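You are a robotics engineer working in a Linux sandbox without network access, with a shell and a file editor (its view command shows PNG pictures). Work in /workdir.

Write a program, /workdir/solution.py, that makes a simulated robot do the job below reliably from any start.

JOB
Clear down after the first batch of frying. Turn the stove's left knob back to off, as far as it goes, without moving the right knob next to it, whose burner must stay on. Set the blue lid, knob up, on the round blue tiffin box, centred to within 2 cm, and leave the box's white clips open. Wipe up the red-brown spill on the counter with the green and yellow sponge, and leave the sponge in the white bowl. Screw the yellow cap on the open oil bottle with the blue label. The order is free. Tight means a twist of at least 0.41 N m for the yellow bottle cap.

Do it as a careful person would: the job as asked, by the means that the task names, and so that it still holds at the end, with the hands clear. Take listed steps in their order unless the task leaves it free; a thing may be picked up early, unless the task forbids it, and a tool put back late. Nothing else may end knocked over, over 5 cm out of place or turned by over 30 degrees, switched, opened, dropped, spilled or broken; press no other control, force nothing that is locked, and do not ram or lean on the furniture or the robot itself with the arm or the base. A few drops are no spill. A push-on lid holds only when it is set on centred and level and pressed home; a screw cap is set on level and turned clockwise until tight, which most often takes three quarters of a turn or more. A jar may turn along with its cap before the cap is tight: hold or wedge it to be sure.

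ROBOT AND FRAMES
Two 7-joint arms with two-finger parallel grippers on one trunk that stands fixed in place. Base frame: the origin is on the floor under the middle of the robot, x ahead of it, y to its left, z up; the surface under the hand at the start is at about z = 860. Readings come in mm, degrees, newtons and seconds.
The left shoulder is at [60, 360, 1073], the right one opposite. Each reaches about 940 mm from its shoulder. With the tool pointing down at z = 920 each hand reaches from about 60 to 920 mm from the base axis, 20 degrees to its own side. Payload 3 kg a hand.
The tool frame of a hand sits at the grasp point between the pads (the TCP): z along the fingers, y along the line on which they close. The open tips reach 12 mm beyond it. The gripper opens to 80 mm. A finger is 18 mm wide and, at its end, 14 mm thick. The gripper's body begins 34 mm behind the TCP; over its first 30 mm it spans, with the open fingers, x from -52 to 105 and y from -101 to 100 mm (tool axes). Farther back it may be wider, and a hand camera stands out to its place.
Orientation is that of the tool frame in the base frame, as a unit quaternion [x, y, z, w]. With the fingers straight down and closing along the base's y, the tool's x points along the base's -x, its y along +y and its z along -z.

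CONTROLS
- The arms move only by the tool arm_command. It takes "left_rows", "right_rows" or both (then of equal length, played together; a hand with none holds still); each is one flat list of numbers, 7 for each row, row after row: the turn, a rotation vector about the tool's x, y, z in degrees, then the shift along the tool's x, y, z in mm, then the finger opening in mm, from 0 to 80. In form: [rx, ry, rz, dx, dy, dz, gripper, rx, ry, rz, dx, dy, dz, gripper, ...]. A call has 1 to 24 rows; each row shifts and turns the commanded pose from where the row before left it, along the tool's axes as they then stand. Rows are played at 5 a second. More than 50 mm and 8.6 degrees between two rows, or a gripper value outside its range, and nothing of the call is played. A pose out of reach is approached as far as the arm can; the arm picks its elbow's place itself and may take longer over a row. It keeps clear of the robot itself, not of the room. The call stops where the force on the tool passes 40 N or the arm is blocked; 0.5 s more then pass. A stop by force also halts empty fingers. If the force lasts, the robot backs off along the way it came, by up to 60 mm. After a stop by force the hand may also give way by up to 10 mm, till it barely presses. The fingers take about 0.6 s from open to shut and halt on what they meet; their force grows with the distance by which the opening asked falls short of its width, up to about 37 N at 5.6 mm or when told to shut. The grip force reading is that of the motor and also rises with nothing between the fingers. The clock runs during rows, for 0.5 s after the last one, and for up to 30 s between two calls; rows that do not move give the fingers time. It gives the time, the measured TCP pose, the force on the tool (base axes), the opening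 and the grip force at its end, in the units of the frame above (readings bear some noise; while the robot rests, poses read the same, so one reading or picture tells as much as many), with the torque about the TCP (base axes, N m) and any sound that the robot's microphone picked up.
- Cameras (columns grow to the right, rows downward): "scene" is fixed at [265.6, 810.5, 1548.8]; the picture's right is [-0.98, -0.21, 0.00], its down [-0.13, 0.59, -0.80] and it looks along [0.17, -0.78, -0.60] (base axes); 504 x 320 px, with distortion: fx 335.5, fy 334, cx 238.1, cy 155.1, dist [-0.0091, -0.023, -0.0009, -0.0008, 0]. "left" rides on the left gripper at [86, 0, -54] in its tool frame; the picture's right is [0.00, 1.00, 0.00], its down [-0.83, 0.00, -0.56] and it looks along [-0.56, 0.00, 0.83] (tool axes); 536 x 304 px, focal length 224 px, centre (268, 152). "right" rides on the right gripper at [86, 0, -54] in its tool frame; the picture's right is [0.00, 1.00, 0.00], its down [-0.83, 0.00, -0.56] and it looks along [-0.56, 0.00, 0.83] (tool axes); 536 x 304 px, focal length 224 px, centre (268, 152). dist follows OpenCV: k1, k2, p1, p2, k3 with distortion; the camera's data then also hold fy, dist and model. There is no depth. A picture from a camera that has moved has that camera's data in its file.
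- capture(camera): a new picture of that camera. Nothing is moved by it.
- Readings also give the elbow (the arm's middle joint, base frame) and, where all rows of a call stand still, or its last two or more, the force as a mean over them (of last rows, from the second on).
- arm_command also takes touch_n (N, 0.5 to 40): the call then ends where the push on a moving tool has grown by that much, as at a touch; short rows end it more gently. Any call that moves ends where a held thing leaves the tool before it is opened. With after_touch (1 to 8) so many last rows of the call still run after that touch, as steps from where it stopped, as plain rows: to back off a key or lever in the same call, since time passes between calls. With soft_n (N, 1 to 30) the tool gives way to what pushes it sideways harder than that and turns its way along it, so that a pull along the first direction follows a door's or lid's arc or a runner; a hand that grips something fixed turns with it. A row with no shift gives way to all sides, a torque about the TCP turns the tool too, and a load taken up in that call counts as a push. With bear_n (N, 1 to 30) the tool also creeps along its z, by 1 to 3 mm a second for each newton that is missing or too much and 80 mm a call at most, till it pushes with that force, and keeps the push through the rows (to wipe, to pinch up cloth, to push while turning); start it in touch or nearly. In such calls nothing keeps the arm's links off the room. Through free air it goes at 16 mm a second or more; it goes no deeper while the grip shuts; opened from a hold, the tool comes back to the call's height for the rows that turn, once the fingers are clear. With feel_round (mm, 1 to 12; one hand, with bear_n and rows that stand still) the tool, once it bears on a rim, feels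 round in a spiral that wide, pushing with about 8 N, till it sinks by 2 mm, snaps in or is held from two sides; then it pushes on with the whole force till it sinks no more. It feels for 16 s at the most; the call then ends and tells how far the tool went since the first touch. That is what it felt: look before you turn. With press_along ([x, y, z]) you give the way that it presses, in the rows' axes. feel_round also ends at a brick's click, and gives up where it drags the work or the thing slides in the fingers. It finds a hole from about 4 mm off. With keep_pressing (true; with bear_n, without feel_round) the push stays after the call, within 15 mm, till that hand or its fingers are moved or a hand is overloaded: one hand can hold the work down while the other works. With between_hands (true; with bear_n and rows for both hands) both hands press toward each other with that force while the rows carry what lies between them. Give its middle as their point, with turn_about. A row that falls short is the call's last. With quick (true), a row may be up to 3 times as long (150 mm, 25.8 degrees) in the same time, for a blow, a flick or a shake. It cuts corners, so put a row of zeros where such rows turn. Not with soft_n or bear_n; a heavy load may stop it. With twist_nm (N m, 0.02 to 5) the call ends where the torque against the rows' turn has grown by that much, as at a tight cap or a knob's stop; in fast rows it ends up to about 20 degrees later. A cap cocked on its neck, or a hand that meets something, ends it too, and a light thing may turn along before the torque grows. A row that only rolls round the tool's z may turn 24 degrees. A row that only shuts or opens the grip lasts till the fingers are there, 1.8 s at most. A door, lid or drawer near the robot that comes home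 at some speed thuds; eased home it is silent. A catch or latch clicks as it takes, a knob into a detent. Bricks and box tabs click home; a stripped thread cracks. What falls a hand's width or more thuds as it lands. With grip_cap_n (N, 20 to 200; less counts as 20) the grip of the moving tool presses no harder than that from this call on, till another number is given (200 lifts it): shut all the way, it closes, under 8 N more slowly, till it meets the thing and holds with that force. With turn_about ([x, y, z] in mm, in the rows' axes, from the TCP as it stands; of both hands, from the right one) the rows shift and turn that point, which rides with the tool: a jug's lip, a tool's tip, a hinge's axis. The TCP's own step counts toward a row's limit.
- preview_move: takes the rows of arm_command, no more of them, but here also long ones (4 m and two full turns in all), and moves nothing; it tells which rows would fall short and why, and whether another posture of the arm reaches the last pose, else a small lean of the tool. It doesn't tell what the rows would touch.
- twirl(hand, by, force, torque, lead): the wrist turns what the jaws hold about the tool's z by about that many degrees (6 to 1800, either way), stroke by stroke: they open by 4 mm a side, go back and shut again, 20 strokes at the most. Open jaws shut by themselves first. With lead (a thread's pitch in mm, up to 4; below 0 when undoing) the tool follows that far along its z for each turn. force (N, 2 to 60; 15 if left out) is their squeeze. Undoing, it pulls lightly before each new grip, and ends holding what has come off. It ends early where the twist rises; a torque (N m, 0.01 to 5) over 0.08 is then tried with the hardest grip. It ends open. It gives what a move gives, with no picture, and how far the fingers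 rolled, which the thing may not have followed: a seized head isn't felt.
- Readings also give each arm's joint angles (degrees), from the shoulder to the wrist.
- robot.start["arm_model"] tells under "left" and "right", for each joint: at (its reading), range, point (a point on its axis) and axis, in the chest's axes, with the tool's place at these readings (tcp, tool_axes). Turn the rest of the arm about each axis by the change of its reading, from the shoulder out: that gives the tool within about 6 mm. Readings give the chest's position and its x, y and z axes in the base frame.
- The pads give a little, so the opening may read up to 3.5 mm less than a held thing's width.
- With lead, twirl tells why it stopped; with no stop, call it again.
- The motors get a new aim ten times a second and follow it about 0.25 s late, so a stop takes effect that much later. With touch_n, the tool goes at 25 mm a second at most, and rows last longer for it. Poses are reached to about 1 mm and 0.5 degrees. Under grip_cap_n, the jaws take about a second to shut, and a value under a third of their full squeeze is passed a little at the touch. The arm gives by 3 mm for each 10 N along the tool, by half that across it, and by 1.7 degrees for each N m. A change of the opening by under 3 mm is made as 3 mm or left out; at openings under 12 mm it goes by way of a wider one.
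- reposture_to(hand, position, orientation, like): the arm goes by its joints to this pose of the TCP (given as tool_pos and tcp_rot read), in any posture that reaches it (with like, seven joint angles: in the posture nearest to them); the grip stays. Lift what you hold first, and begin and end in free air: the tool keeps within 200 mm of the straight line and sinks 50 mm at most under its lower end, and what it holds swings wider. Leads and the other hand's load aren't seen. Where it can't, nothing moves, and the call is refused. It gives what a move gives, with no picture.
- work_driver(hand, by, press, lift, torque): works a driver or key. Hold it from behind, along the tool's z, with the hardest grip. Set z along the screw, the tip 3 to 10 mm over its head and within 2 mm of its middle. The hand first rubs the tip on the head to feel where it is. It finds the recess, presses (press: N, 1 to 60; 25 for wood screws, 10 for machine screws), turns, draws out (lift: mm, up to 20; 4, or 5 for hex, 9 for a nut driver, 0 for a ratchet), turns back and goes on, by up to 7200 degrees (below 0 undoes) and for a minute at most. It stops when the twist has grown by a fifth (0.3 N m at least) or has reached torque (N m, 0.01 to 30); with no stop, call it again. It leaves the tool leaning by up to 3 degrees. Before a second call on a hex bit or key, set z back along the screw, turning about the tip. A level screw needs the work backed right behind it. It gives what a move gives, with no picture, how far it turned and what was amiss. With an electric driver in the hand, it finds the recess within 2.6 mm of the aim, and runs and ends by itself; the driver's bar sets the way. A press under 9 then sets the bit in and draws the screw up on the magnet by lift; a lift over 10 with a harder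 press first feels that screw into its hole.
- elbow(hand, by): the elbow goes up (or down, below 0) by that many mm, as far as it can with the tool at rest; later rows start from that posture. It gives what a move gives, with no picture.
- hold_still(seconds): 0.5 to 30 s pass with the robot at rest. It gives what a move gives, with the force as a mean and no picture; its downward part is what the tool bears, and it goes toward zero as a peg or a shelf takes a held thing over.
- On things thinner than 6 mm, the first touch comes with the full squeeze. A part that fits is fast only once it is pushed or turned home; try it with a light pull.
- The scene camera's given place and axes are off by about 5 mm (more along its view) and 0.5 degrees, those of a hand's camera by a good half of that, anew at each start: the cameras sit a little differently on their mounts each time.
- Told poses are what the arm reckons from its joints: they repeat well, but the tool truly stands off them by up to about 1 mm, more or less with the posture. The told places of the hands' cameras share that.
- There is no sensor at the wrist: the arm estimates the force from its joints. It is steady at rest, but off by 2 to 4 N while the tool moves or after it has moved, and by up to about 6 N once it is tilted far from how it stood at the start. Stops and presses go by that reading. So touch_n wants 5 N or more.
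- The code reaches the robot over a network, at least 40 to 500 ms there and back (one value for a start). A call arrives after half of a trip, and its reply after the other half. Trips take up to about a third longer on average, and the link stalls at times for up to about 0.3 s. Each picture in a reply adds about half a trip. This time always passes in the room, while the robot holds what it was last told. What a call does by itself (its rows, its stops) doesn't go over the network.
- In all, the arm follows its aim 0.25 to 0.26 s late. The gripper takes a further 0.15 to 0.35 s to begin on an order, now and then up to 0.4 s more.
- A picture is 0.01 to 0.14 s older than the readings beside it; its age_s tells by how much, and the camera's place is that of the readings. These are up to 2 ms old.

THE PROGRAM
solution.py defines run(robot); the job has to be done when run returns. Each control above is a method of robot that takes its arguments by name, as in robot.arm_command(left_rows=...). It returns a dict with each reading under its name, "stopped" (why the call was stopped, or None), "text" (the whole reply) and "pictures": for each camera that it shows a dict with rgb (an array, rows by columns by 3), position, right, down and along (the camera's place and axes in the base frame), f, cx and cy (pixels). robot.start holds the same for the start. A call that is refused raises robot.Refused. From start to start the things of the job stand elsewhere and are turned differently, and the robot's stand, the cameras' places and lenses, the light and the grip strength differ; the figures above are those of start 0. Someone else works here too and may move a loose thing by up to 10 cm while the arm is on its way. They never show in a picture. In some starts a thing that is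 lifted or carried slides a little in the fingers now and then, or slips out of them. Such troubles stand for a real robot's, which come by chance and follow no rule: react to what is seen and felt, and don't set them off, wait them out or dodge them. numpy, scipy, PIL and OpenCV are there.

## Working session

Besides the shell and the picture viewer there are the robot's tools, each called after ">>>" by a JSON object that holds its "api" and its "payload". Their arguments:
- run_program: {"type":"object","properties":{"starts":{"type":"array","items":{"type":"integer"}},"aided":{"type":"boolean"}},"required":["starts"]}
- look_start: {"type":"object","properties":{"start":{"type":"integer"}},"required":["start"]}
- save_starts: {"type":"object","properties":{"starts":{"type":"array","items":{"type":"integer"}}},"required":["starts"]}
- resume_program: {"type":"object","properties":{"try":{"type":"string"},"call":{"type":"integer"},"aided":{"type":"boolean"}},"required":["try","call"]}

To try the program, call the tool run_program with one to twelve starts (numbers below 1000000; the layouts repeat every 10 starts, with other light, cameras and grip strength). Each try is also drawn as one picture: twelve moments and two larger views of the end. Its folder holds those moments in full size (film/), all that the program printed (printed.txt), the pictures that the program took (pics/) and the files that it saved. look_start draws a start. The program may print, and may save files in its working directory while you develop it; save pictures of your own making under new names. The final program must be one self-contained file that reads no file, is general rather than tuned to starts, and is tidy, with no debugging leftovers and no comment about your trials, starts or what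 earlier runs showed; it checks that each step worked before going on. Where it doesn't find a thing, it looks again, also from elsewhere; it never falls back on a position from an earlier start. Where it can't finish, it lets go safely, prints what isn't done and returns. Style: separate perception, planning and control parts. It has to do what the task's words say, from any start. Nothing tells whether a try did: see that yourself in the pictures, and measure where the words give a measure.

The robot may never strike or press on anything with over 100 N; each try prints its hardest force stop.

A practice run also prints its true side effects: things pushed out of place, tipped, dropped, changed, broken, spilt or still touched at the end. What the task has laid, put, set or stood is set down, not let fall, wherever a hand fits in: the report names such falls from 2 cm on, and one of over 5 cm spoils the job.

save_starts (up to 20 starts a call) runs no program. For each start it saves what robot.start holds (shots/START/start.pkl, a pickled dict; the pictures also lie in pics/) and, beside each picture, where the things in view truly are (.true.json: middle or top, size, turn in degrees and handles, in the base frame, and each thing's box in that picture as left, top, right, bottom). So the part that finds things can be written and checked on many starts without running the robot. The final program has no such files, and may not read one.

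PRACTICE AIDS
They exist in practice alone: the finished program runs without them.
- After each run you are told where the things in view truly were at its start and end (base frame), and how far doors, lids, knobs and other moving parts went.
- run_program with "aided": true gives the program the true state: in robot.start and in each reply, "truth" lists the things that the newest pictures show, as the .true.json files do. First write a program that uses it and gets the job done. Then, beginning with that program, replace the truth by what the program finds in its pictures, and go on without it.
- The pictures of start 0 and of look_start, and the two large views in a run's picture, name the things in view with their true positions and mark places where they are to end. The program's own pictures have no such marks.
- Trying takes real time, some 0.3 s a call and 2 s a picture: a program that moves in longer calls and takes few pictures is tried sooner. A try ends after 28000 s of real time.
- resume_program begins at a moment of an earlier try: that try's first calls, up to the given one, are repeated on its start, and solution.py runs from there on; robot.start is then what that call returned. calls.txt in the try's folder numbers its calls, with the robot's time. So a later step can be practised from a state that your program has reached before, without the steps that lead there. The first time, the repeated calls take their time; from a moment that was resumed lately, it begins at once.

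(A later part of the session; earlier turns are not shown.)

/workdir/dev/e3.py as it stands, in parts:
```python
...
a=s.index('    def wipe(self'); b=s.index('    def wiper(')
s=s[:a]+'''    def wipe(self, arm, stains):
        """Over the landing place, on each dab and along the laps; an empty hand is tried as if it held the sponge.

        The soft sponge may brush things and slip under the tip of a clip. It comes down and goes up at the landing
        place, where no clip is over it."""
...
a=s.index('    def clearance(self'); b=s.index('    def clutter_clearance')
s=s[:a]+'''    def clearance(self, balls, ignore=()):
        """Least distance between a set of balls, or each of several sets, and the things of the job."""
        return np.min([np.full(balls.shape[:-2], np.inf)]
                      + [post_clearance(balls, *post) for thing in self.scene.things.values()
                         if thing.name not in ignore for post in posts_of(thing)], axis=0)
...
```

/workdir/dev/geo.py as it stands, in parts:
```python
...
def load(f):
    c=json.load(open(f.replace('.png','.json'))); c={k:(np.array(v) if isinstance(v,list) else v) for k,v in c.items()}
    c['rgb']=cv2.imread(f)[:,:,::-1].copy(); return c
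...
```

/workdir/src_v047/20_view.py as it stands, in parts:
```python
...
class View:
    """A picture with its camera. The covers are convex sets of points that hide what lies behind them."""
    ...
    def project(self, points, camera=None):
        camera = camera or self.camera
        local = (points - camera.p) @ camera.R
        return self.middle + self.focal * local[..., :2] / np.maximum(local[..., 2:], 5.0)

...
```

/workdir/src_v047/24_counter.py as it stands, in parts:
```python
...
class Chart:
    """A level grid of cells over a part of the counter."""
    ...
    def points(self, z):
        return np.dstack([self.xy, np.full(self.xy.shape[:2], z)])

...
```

View /workdir/dev/end0.png

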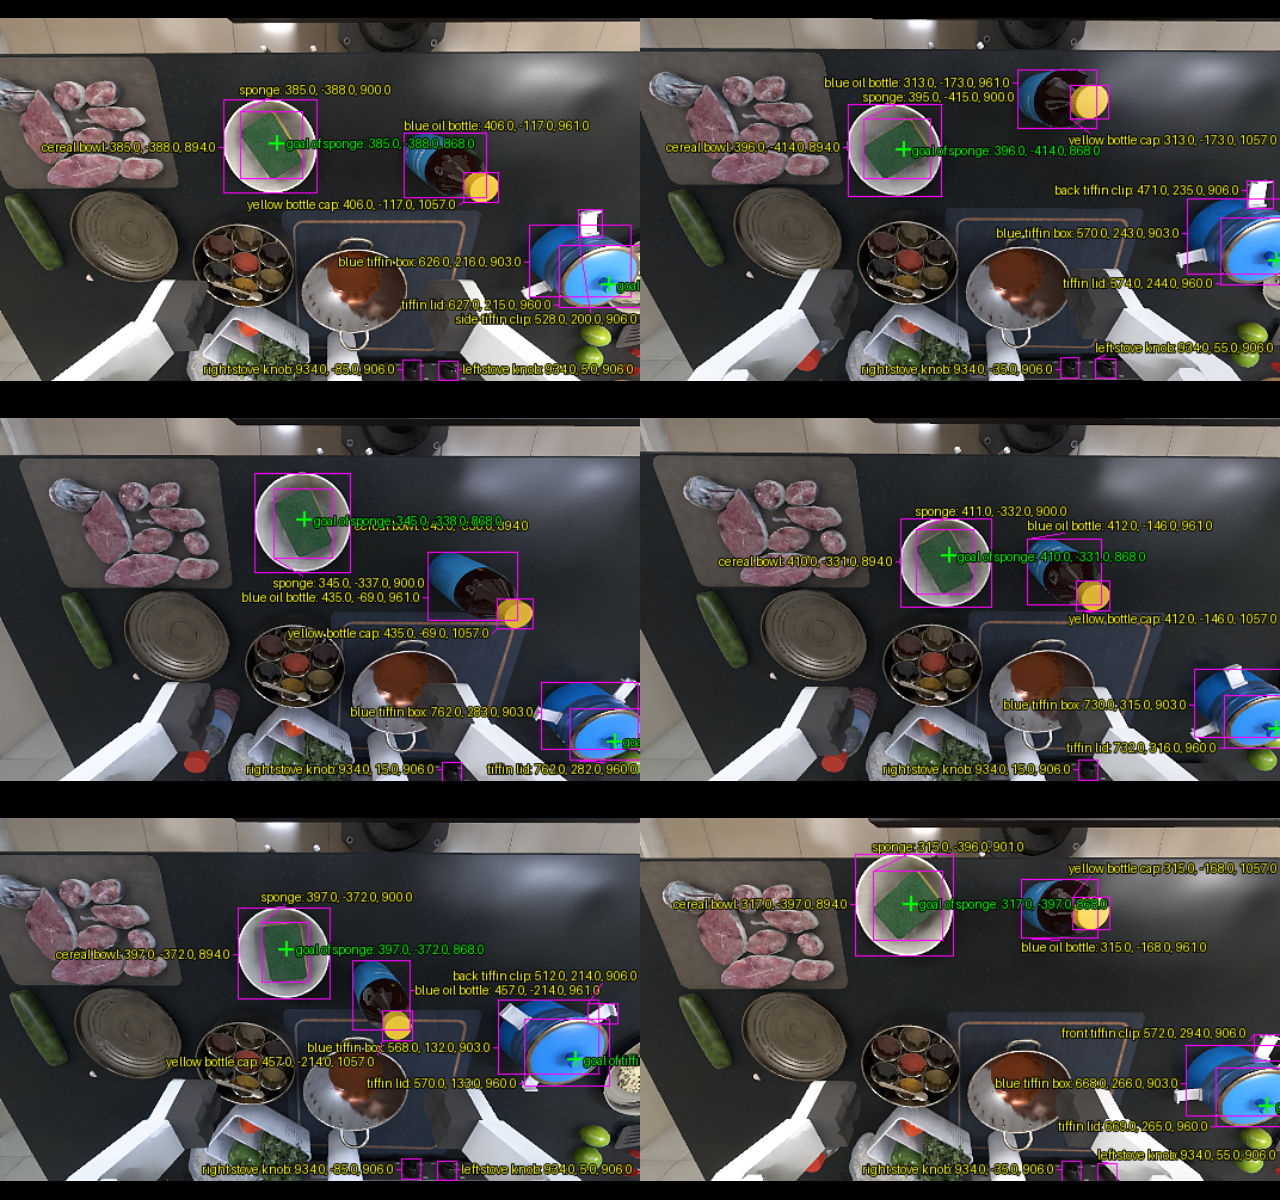

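View /workdir/dev/end1.png

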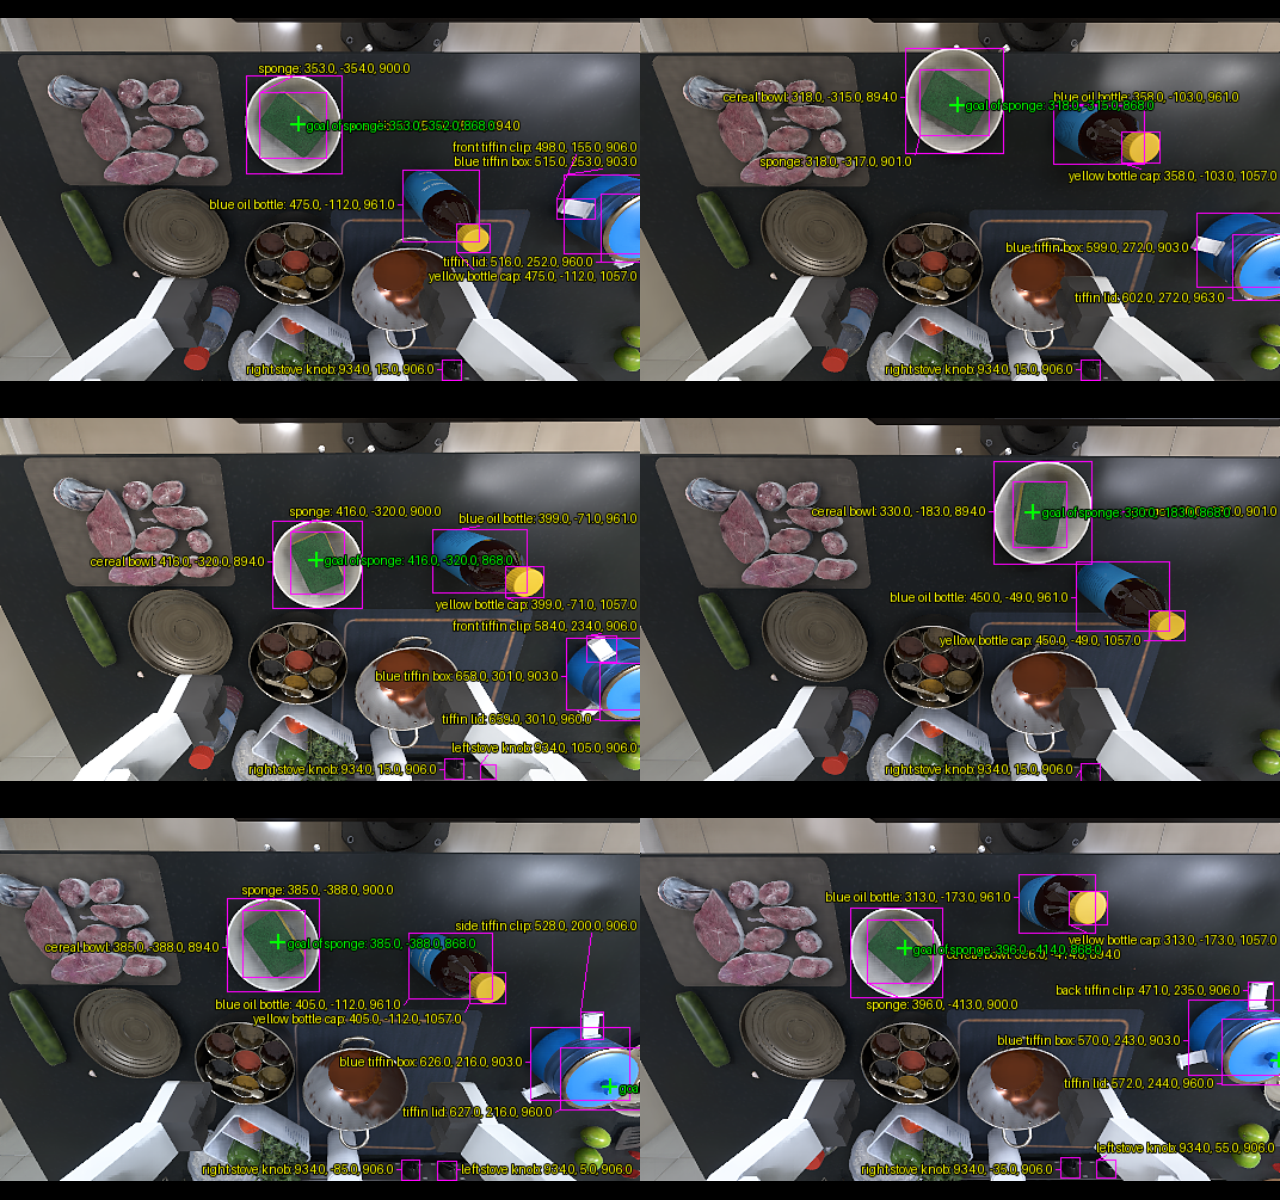

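```bash
cd /workdir; ls runs/047_start400/pics | head -8; cat runs/047_start400/pics/$(ls runs/047_start400/pics | grep left.json | head -1); cat > dev/t30.py <<'E'
import sys,glob,json,numpy as np,cv2
from PIL import Image
sys.path.insert(0,'/workdir'); import solution as S
runs=sorted(glob.glob(f'/workdir/runs/{sys.argv[1]}_start*')); tiles=[]
for r in runs:
    vs=[]
    for j in sorted(glob.glob(r+'/pics/*_left.json')):
        d=json.load(open(j)); d=d.get('camera',d) if isinstance(d.get('camera'),dict) else d
        vs.append((j,d))
    rest=[(j,d) for j,d in vs if abs(d['position'][2]-1360)<60 and abs(d['position'][1]-310)<25 and d['position'][0]<340]
    out=[]
    for j,d in (rest[0],rest[-1]):
        d=dict(d); d['rgb']=np.array(Image.open(j[:-5]+'.png').convert('RGB'))
        v=S.View(d,np.zeros(6))
        ch=S.Chart((380,-120),(680,240),1.15); px=v.project(ch.points(860.)).astype(np.float32)
        im=cv2.remap(v.rgb,px[...,0],px[...,1],cv2.INTER_LINEAR)[::-1,::-1]
        out.append(np.clip(255*(im/255.)**0.75,0,255).astype(np.uint8))
    t=np.ascontiguousarray(np.hstack(out)); cv2.putText(t,r[-3:],(4,16),0,0.6,(255,255,0),2); tiles.append(t)
if len(tiles)%2: tiles.append(tiles[0]*0)
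Image.fromarray(np.vstack([np.hstack(tiles[i:i+2]) for i in range(0,len(tiles),2)])).save('/workdir/dev/a.png')
E
python dev/t30.py 047
```

```text
000_left.json
000_left.png
000_right.json
000_right.png
000_scene.json
000_scene.png
003_left.json
003_left.png
{"position": [431.8, 229.7, 1305.3], "right": [-0.0006, 1.0, -0.0005], "down": [0.826, 0.0008, 0.5636], "along": [0.5636, -0.0002, -0.826], "f": 224.2, "cx": 268.0, "cy": 152.0, "age_s": 0.025}
```

View /workdir/dev/a.png

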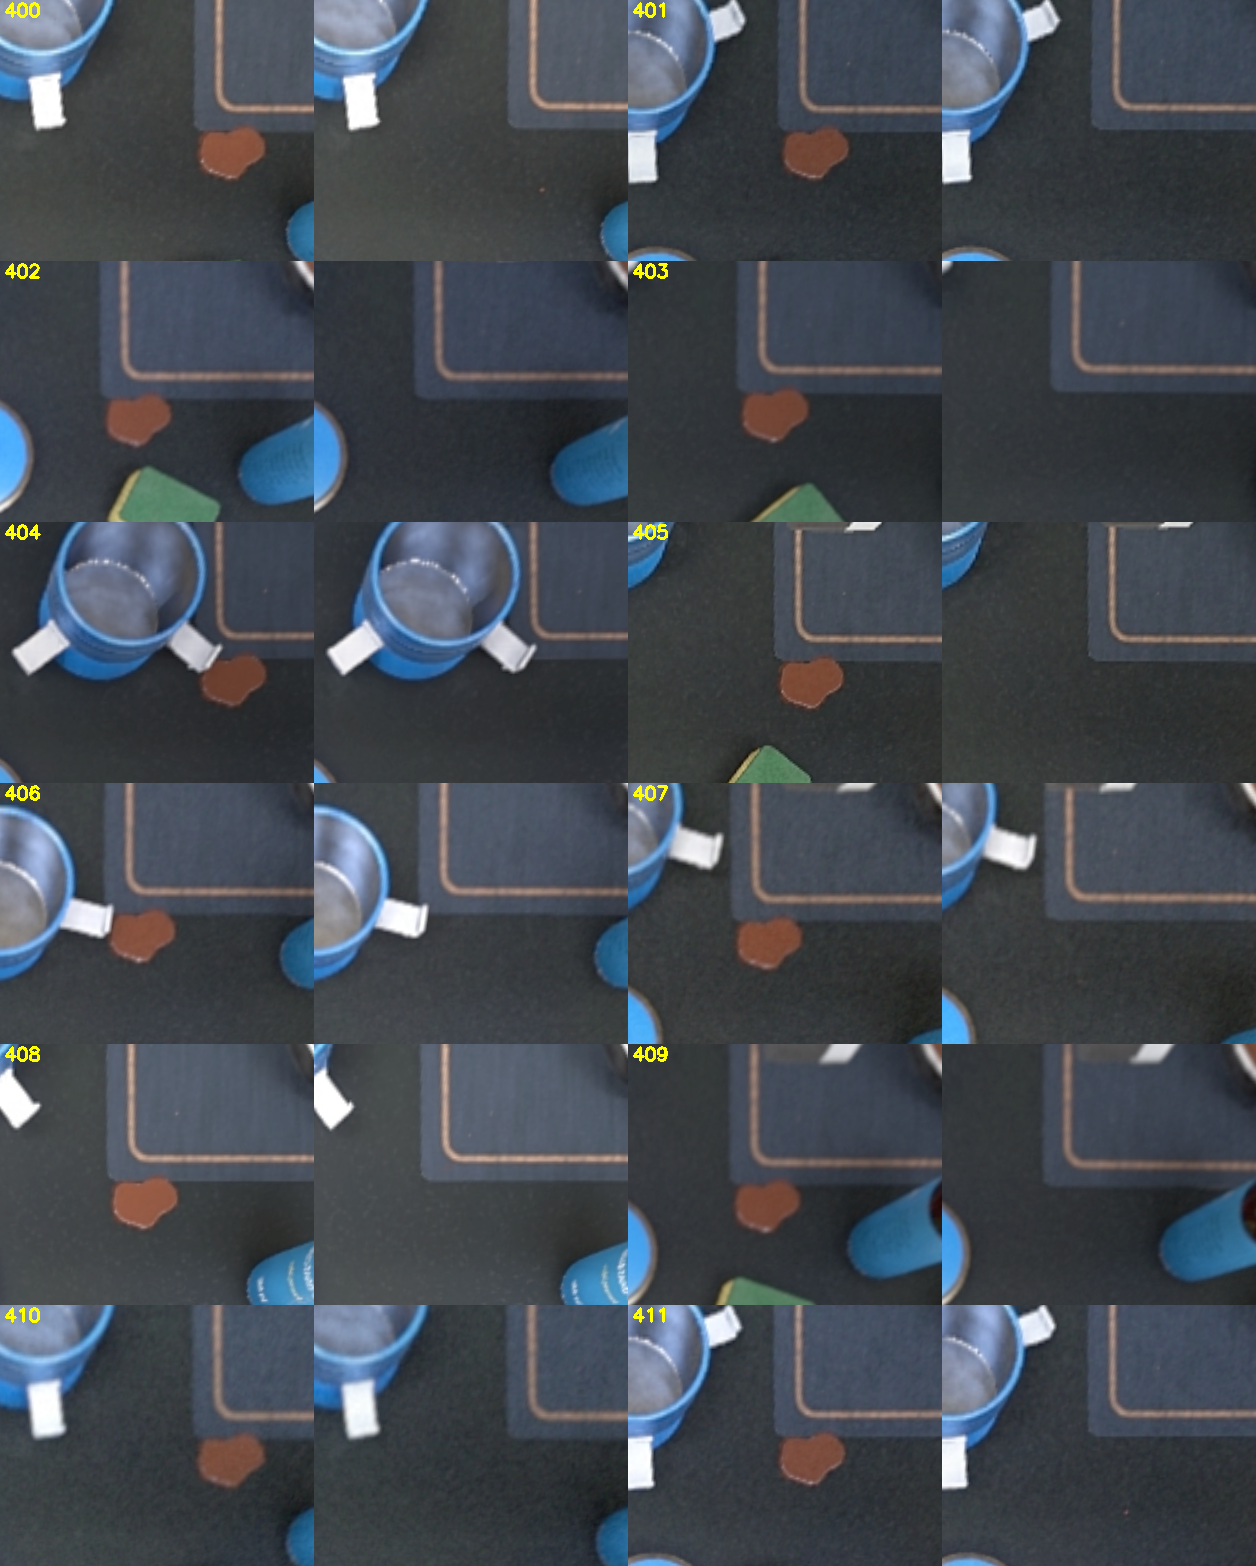

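```bash
cd /workdir; tail -42 runs/047_start407/calls.txt | cut -c1-150; ls runs/047_start407/pics | grep png | tail -12; for f in dev/t*.py; do echo "$f: $(wc -l < $f) $(grep -m1 -o 'random[a-zA-Z_.]*' $f)"; done
```

```text
196 417.0 s arm_command
197 417.1 s capture
198 418.6 s arm_command
199 419.4 s arm_command
200 419.5 s capture
201 420.8 s arm_command
202 421.6 s arm_command
203 423.8 s arm_command
204 425.6 s arm_command
205 427.3 s arm_command
206 428.5 s arm_command
207 430.3 s arm_command
208 431.9 s arm_command
209 433.6 s reposture_to
210 433.8 s capture
211 433.9 s capture
212 437.4 s reposture_to
213 437.5 s capture
214 440.4 s reposture_to
215 440.6 s capture
216 442.9 s arm_command
217 443.0 s capture
218 444.6 s arm_command
219 444.7 s capture
220 445.8 s arm_command
221 448.0 s arm_command
222 449.9 s arm_command
223 451.4 s arm_command
224 455.2 s arm_command
225 455.3 s capture
226 455.8 s capture
227 457.9 s arm_command
228 458.7 s arm_command
229 460.9 s arm_command
230 462.2 s arm_command
231 463.8 s arm_command
232 464.8 s arm_command
233 464.9 s capture
234 466.3 s arm_command
235 467.3 s arm_command
236 468.3 s arm_command
237 470.0 s reposture_to
230_left.png
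232_left.png
235_left.png
246_left.png
247_right.png
249_left.png
251_left.png
253_left.png
255_left.png
261_right.png
262_left.png
270_left.png
dev/t1.py: 15 
dev/t10.py: 9 
dev/t11.py: 16 
dev/t12.py: 11 
dev/t13.py: 25 
dev/t14.py: 10 
dev/t15.py: 13 
dev/t16.py: 21 
dev/t17.py: 19 
dev/t18.py: 9 
dev/t19.py: 11 
dev/t2.py: 15 
dev/t20.py: 22 
dev/t21.py: 25 
dev/t22.py: 21 
dev/t23.py: 9 
dev/t24.py: 7 
dev/t25.py: 12 
dev/t26.py: 6 
dev/t3.py: 8 
dev/t30.py: 20 
dev/t4.py: 33 
dev/t5.py: 35 
dev/t6.py: 16 
dev/t7.py: 12 
dev/t8.py: 9 
dev/t9.py: 15 
dev/topview.py: 8 
```

View /workdir/runs/047_start407/film.png

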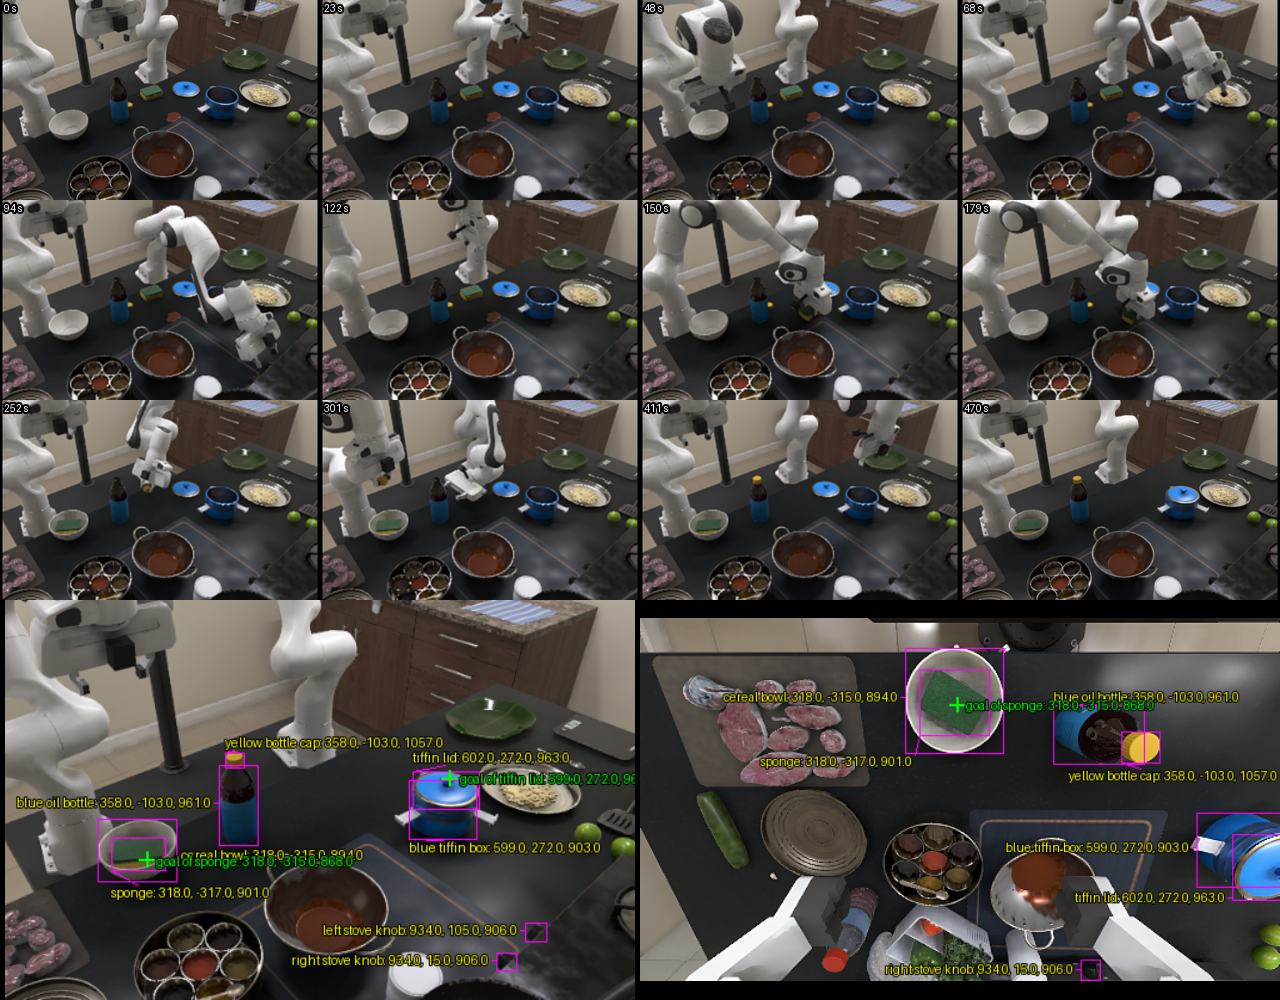

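```bash
cd /workdir; ls dev; for f in t13 t16 t21; do echo "--- $f"; cat dev/$f.py; done
```

```text
a.png
b.png
base.py
build.sh
cal1.py
cal2.py
cal3.py
cal4.py
cal_017.pkl
cal_018_start1.pkl
cols.py
ctl0.py
data.py
e1.py
e2.py
e3.py
e4.py
end0.png
end1.png
exp.sh
exp_knob.py
exp_wipe.py
f2.py
fake.py
geo.py
hands.png
hold_explore.py
hook.py
k2.py
kin.py
knob_opt.py
lg.sh
lib.py
lint.py
m.py
mk.sh
mont.py
mounts.pk
o1.txt
o2.txt
rs.py
scenes0.png
scenes1.png
sub.py
summ.py
t1.py
t10.py
t11.py
t12.py
t13.py
t14.py
t15.py
t16.py
t17.py
t18.py
t19.py
t2.py
t20.py
t21.py
t22.py
t23.py
t24.py
t25.py
t26.py
t3.py
t30.py
t4.py
t5.py
t6.py
t7.py
t8.py
t9.py
topview.py
wipetest.sh
--- t13
__name__='x'; exec(open('/workdir/dev/t7.py').read())
def peaks(view,name,z):
    shape=SHAPES[name]
    depth=cv2.distanceTransform((view.mask(shape.colour)>0.5).astype(np.uint8),cv2.DIST_L2,5)
    lab,n=ndimage.label((depth==ndimage.maximum_filter(depth,15))&(depth>4))
    for row,col in ndimage.center_of_mass(depth,lab,range(1,n+1)):
        m=view.on_level(np.array([col,row]),z+shape.points[:,2].mean())
        if m is None: continue
        g=Thing(name,at(m,z),0.)
        if 0.5<depth[int(row),int(col)]/(apparent_radius(view,g)+1e-6)<1.3: yield g
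for run in sorted(glob.glob('runs/01[789]*')+glob.glob('runs/021*')):
    o=[];f=[];miss=0
    V=views_of(run[5:])
    tb=next(t for v in V if (t:=truth_thing('bowl',v.sh['truth'])))
    for i,v in enumerate(V[:45]):
        seen=[]
        for g in list(peaks(v,'bowl',860.))+list(guesses(v,'bowl',860.)):
            if (s:=fit(v,g)) and all(distance(s.thing.p,p)>20 for p in seen):
                seen.append(s.thing.p)
                ins=v.silhouette(set_out(SHAPES['bowl'].points*(0.9,0.9,1),s.thing))&(v.open>.5)
                val=v.rgb.max(-1)/255.; L=np.log(val[ins]+.02)
                r=(s.support,v.mask('white')[ins].mean(),np.median(val[ins]),np.median(val[ins])/np.percentile(val,25),np.percentile(L,85)-np.percentile(L,15))
                (o if distance(s.thing.p,tb.p)<15 else f).append(r)
    np.set_printoptions(precision=2)
    print(run[5:],len(o),np.min(o,0),np.max(o,0)[-1].round(2),'| false',len(f),*( (np.max(f,0),np.min(f,0)[-1].round(2)) if f else ()))
--- t16
__name__='x'; exec(open('/workdir/dev/t7.py').read())
for run in sorted(sum((glob.glob(f'runs/{p}*') for p in sys.argv[1:]),[])):
    if not glob.glob(run+'/shots.pkl'): continue
    V=views_of(run[5:])[:2]; things=[]
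    for n in SHAPES:
        f=best_of(find(V,n,860.))
        if f: things.append(f.thing)
    brown,show=votes(V,'brown',860.,things); bare=votes(V,'bare',860.,things)[0]
    labels,count=ndimage.label(ndimage.binary_opening((brown==show)&(show>0),iterations=3))
    print(run[5:])
    for l in range(1,count+1):
        patch=labels==l; away=WORKSPACE.room(patch); border=(away>9)&(away<24)&(show>0)
        score=bare[border].sum()/(show[border].sum()+1); area=patch.sum()*9
        if area<500 or score<0.45: continue
        xy=WORKSPACE.xy[patch]; cols=[]
        for v in V:
            P=np.c_[xy,np.full(len(xy),860.)]; sh=v.read(v.open,P)[1]
            if sh.sum()>10:
                c=np.median(np.stack([v.read(v.rgb[...,k].astype(float),P)[0][sh] for k in range(3)],1),0)
                cols.append(np.round(cv2.cvtColor((c/255).astype(np.float32)[None,None],cv2.COLOR_RGB2HSV)[0,0].astype(float),2).tolist())
        print('   ',xy.mean(0),'area',area,'score %.2f'%score,'two %.2f'%(show[patch]>1).mean(),'sd',np.sqrt(np.linalg.eigvalsh(np.cov(xy.T))),cols)
--- t21
exec(open('/workdir/dev/t7.py').read().split("if __name__")[0])
r_,z_=np.meshgrid(np.arange(65,145,.25),np.arange(935,875,-.25))
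s_,r2=np.meshgrid(np.arange(-40,40,.25),np.arange(85,145,.25))
A=np.zeros((2,*r_.shape)); B=np.zeros((2,*r2.shape))
for run in sys.argv[1:]:
    for i,v in enumerate(views_of(run)):
        T={t['name']:t for t in v.sh['truth'] or []}
        if 'blue tiffin box' not in T or not v.sh['mount'].any(): continue
        b=np.array(T['blue tiffin box']['centre'],float)
        for n,t in T.items():
            if 'clip' not in n or t['now']<99: continue
            out=unit(np.r_[np.array(t['centre'][:2])-b[:2],0]); side=np.cross(Z,out)
            if distance(v.camera.p,t['centre'])>480 or (v.camera.p-t['centre'])@out<-120: continue
            P=at(b,0)+r_[...,None]*out+z_[...,None]*Z
            w,sh=v.read(v.mask('white'),P); A[0]+=w*sh; A[1]+=sh
            P=at(b,0)+r2[...,None]*out+s_[...,None]*side+(912-(r2[...,None]-73)*.2)*Z
            w,sh=v.read(v.mask('white'),P); B[0]+=w*sh; B[1]+=sh
ims=[]
for M in (A,B):
    m=M[0]/(M[1]+1e-6); im=cv2.applyColorMap((255*m**2).astype(np.uint8),cv2.COLORMAP_JET)[:,:,::-1].copy(); ims.append(im); print(M[1].max(), m.max())
for r in range(70,145,10): cv2.putText(ims[0],f'|{r}',((r-65)*4-2,235),0,.35,(255,255,255))
for z in range(880,935,10): cv2.putText(ims[0],f'_{z}',(0,(935-z)*4-1),0,.35,(255,255,255))
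for s in range(-30,40,10): cv2.putText(ims[1],f'|{s}',((s+40)*4-2,235),0,.35,(255,255,255))
for r in range(90,145,10): cv2.putText(ims[1],f'_{r}',(0,(r-85)*4-1),0,.35,(255,255,255))
montage([cv2.resize(i,None,fx=2,fy=2) for i in ims],2)
```

```bash
cd /workdir; cat dev/fake.py; cat dev/f2.py; cat dev/t7.py; tail -5 dev/o1.txt dev/o2.txt
```

```text
exec(open('/workdir/dev/data.py').read())
LAY={0:(0,(325,308),(626,216),(319,7),(406,-117),(385,-388)),1:(50,(320,211),(570,243),(318,76),(314,-173),(396,-414)),2:(100,(455,273),(762,283),(387,59),(436,-71),(345,-338)),3:(100,(386,390),(730,315),(362,72),(412,-147),(410,-331)),4:(0,(349,285),(568,132),(275,72),(454,-218),(397,-372)),5:(50,(309,357),(668,266),(365,98),(314,-169),(317,-397)),6:(100,(314,291),(515,253),(320,96),(475,-112),(353,-352)),7:(100,(385,274),(599,272),(311,110),(358,-104),(318,-315)),8:(100,(401,318),(658,301),(306,165),(400,-71),(416,-320)),9:(100,(441,279),(428,489),(364,93),(451,-49),(330,-183))}
class FA:
    def __init__(s,h): s.hand=h; s.model=ArmModel(load_start(0),h); s.load=None; s.joints=s.model.rest; s.pose=s.model.tool; s.parked=None
    park=Arm.park
def world(l):
    off,lid,box,sp,bo,bw=LAY[l]; sc=Scene(860.); yaw=0
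    for f in glob.glob(f'shots/*{l}/pics/*.true.json'):
        T=truth_thing('sponge',json.load(open(f))['things'])
        if T: yaw=T.yaw
    for n,p in (('lid',lid),('box',box),('sponge',sp),('bottle',bo),('bowl',bw),('cap',(320,-130+off))): sc.note(Thing(n,at(p,860),yaw if n=='sponge' else [189,61,28,87,1,288,24,23,347,43][l] if n=='box' else 0.))
    sc.clutter_room=WORKSPACE.room(WORKSPACE.near(np.array([685,-240+off]),95)); sc.bare_room=sc.clutter_room
    sc.knob=np.array([944,5+off,906.]); sc.spill=np.array([498,-21.+off]); return sc
def desc(p):
    if not p: return 'None'
    R=p.poses[-1].R; return 'm%.0f yaw%.0f tilt%.0f J3=%.0f J4=%.0f J7=%.0f'%(p.merit,wrap(bearing(R[:,1])-90),np.degrees(np.arccos(min(1,-R[2,2]))),*p.joints[-1][[2,3,6]])
def grab(a,sc,n,p):
    a.pose=backed(p.poses[-1],45); a.joints=p.joints[-1]; a.load=held_as(sc.things.pop(n),p.poses[-1])
def arrive(a,P,p,i=0):
    w=P.carry(a,p.poses[0],p.joints[0]) if a.load else p.poses; a.pose=p.poses[i]; a.joints=p.joints[i]; return 'z%.0f'%w[0].p[2]
def drop(a,sc,p):
    q=p.poses[-1]; n=a.load.name; sc.things[n]=Thing(n,q.p+q.R@a.load.offset,bearing(q.R[:,0])); a.load=None; return sc.things[n].p[:2].round()
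def rest(a,P): a.load=None; a.other.parked=None if a.other.parked is None or a.other.pose.p[2]<1200 else a.other.parked; arrive(a,P,P.lookout(a)); a.park()
def fetch(a,P,n,upright=True):
    sc=P.scene; T=sc.things
    h=a.other if a.other.load else P.helper(a,T[n],upright)
    if h:
        if not h.load: g=P.grasp(h,T[n],False); print('via',h.hand,desc(g),end=' '); grab(h,sc,n,g)
        b=P.put_aside(h,a); print('aside',round(b.merit),arrive(h,P,b),drop(h,sc,b),end=' '); rest(h,P)
    g=P.grasp(a,T[n],upright); print(a.hand,n,desc(g),end=' | '); grab(a,sc,n,g)
L,R=FA('left'),FA('right'); L.other,R.other=R,L
if __name__=='__main__':
  for l in map(int,sys.argv[1:] or range(10)):
    t=time.time(); sc=world(l); P=Planner(sc); T=sc.things; rest(L,P); rest(R,P)
    print(f'L{l} cal',len(P.views_round(L,T['lid'])),len(P.views_round(R,T['bowl'])),'| knob',desc((k:=P.knob(L,sc.knob))[0]),k[1])
    st=sc.spill+np.array([heading(a)*(27,38) for a in range(0,360,30)])
    print('  wipe R',desc(P.wipe(R,st)),end=' | '); fetch(L,P,'sponge')
    w=P.wipe(L,st); print('wipe',desc(w),(w.poses[0].p[:2]-sc.spill).round(),arrive(L,P,w)); print(end='  ')
    fetch(R,P,'sponge'); b=P.put_in_bowl(R,T['bowl']); print('bowl',desc(b),arrive(R,P,b)); rest(R,P); print(end='  ')
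    fetch(R,P,'cap'); w=P.stand_by(R); arrive(R,P,w); R.park(); h=P.hold_bottle(L,T['bottle']); arrive(L,P,h,-1); L.park(); print('hold',desc(h),'| screw',desc(P.put(R,T['bottle'].p+202*Z,('bottle',),40))); rest(R,P); rest(L,P); print(end='  ')
    print('over',desc(P.view_over(L,T['box'])),end=' | '); fetch(L,P,'lid',False); b=P.put(L,T['box'].p+81*Z,('box',),110); print('->',desc(b),b and arrive(L,P,b),'%.0fs'%(time.time()-t))
import sys; sys.argv=sys.argv[:1]; __name__='x'
exec(open('/workdir/dev/fake.py').read())
for l in range(10):
    sc=world(l); P=Planner(sc); rest(L,P); rest(R,P); k=P.knob(L,sc.knob); print(l,desc(k[0]),k[1])
exec(open('/workdir/dev/data.py').read())
def views_of(run):
    out=[]
    for sh in pickle.load(open(sorted(glob.glob(f'runs/{run}*/shots.pkl'))[0],'rb')):
        v=View(sh['pic'],sh['mount']); v.open=sh['open'].astype(np.float32); v.sh=sh; out.append(v)
    return out
if __name__=='__main__':
    V=views_of(sys.argv[1]); ims=[]
    for i in map(int,sys.argv[2:]):
        v=V[i]; F=[best_of(find([v],n,860.)) for n in SHAPES]
        im=draw(v,[f.thing for f in F if f]); cv2.putText(im,str(i),(3,14),0,0.5,(255,255,0),1); ims.append(im)
    montage(ims,3)tail: option used in invalid context -- 5
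```

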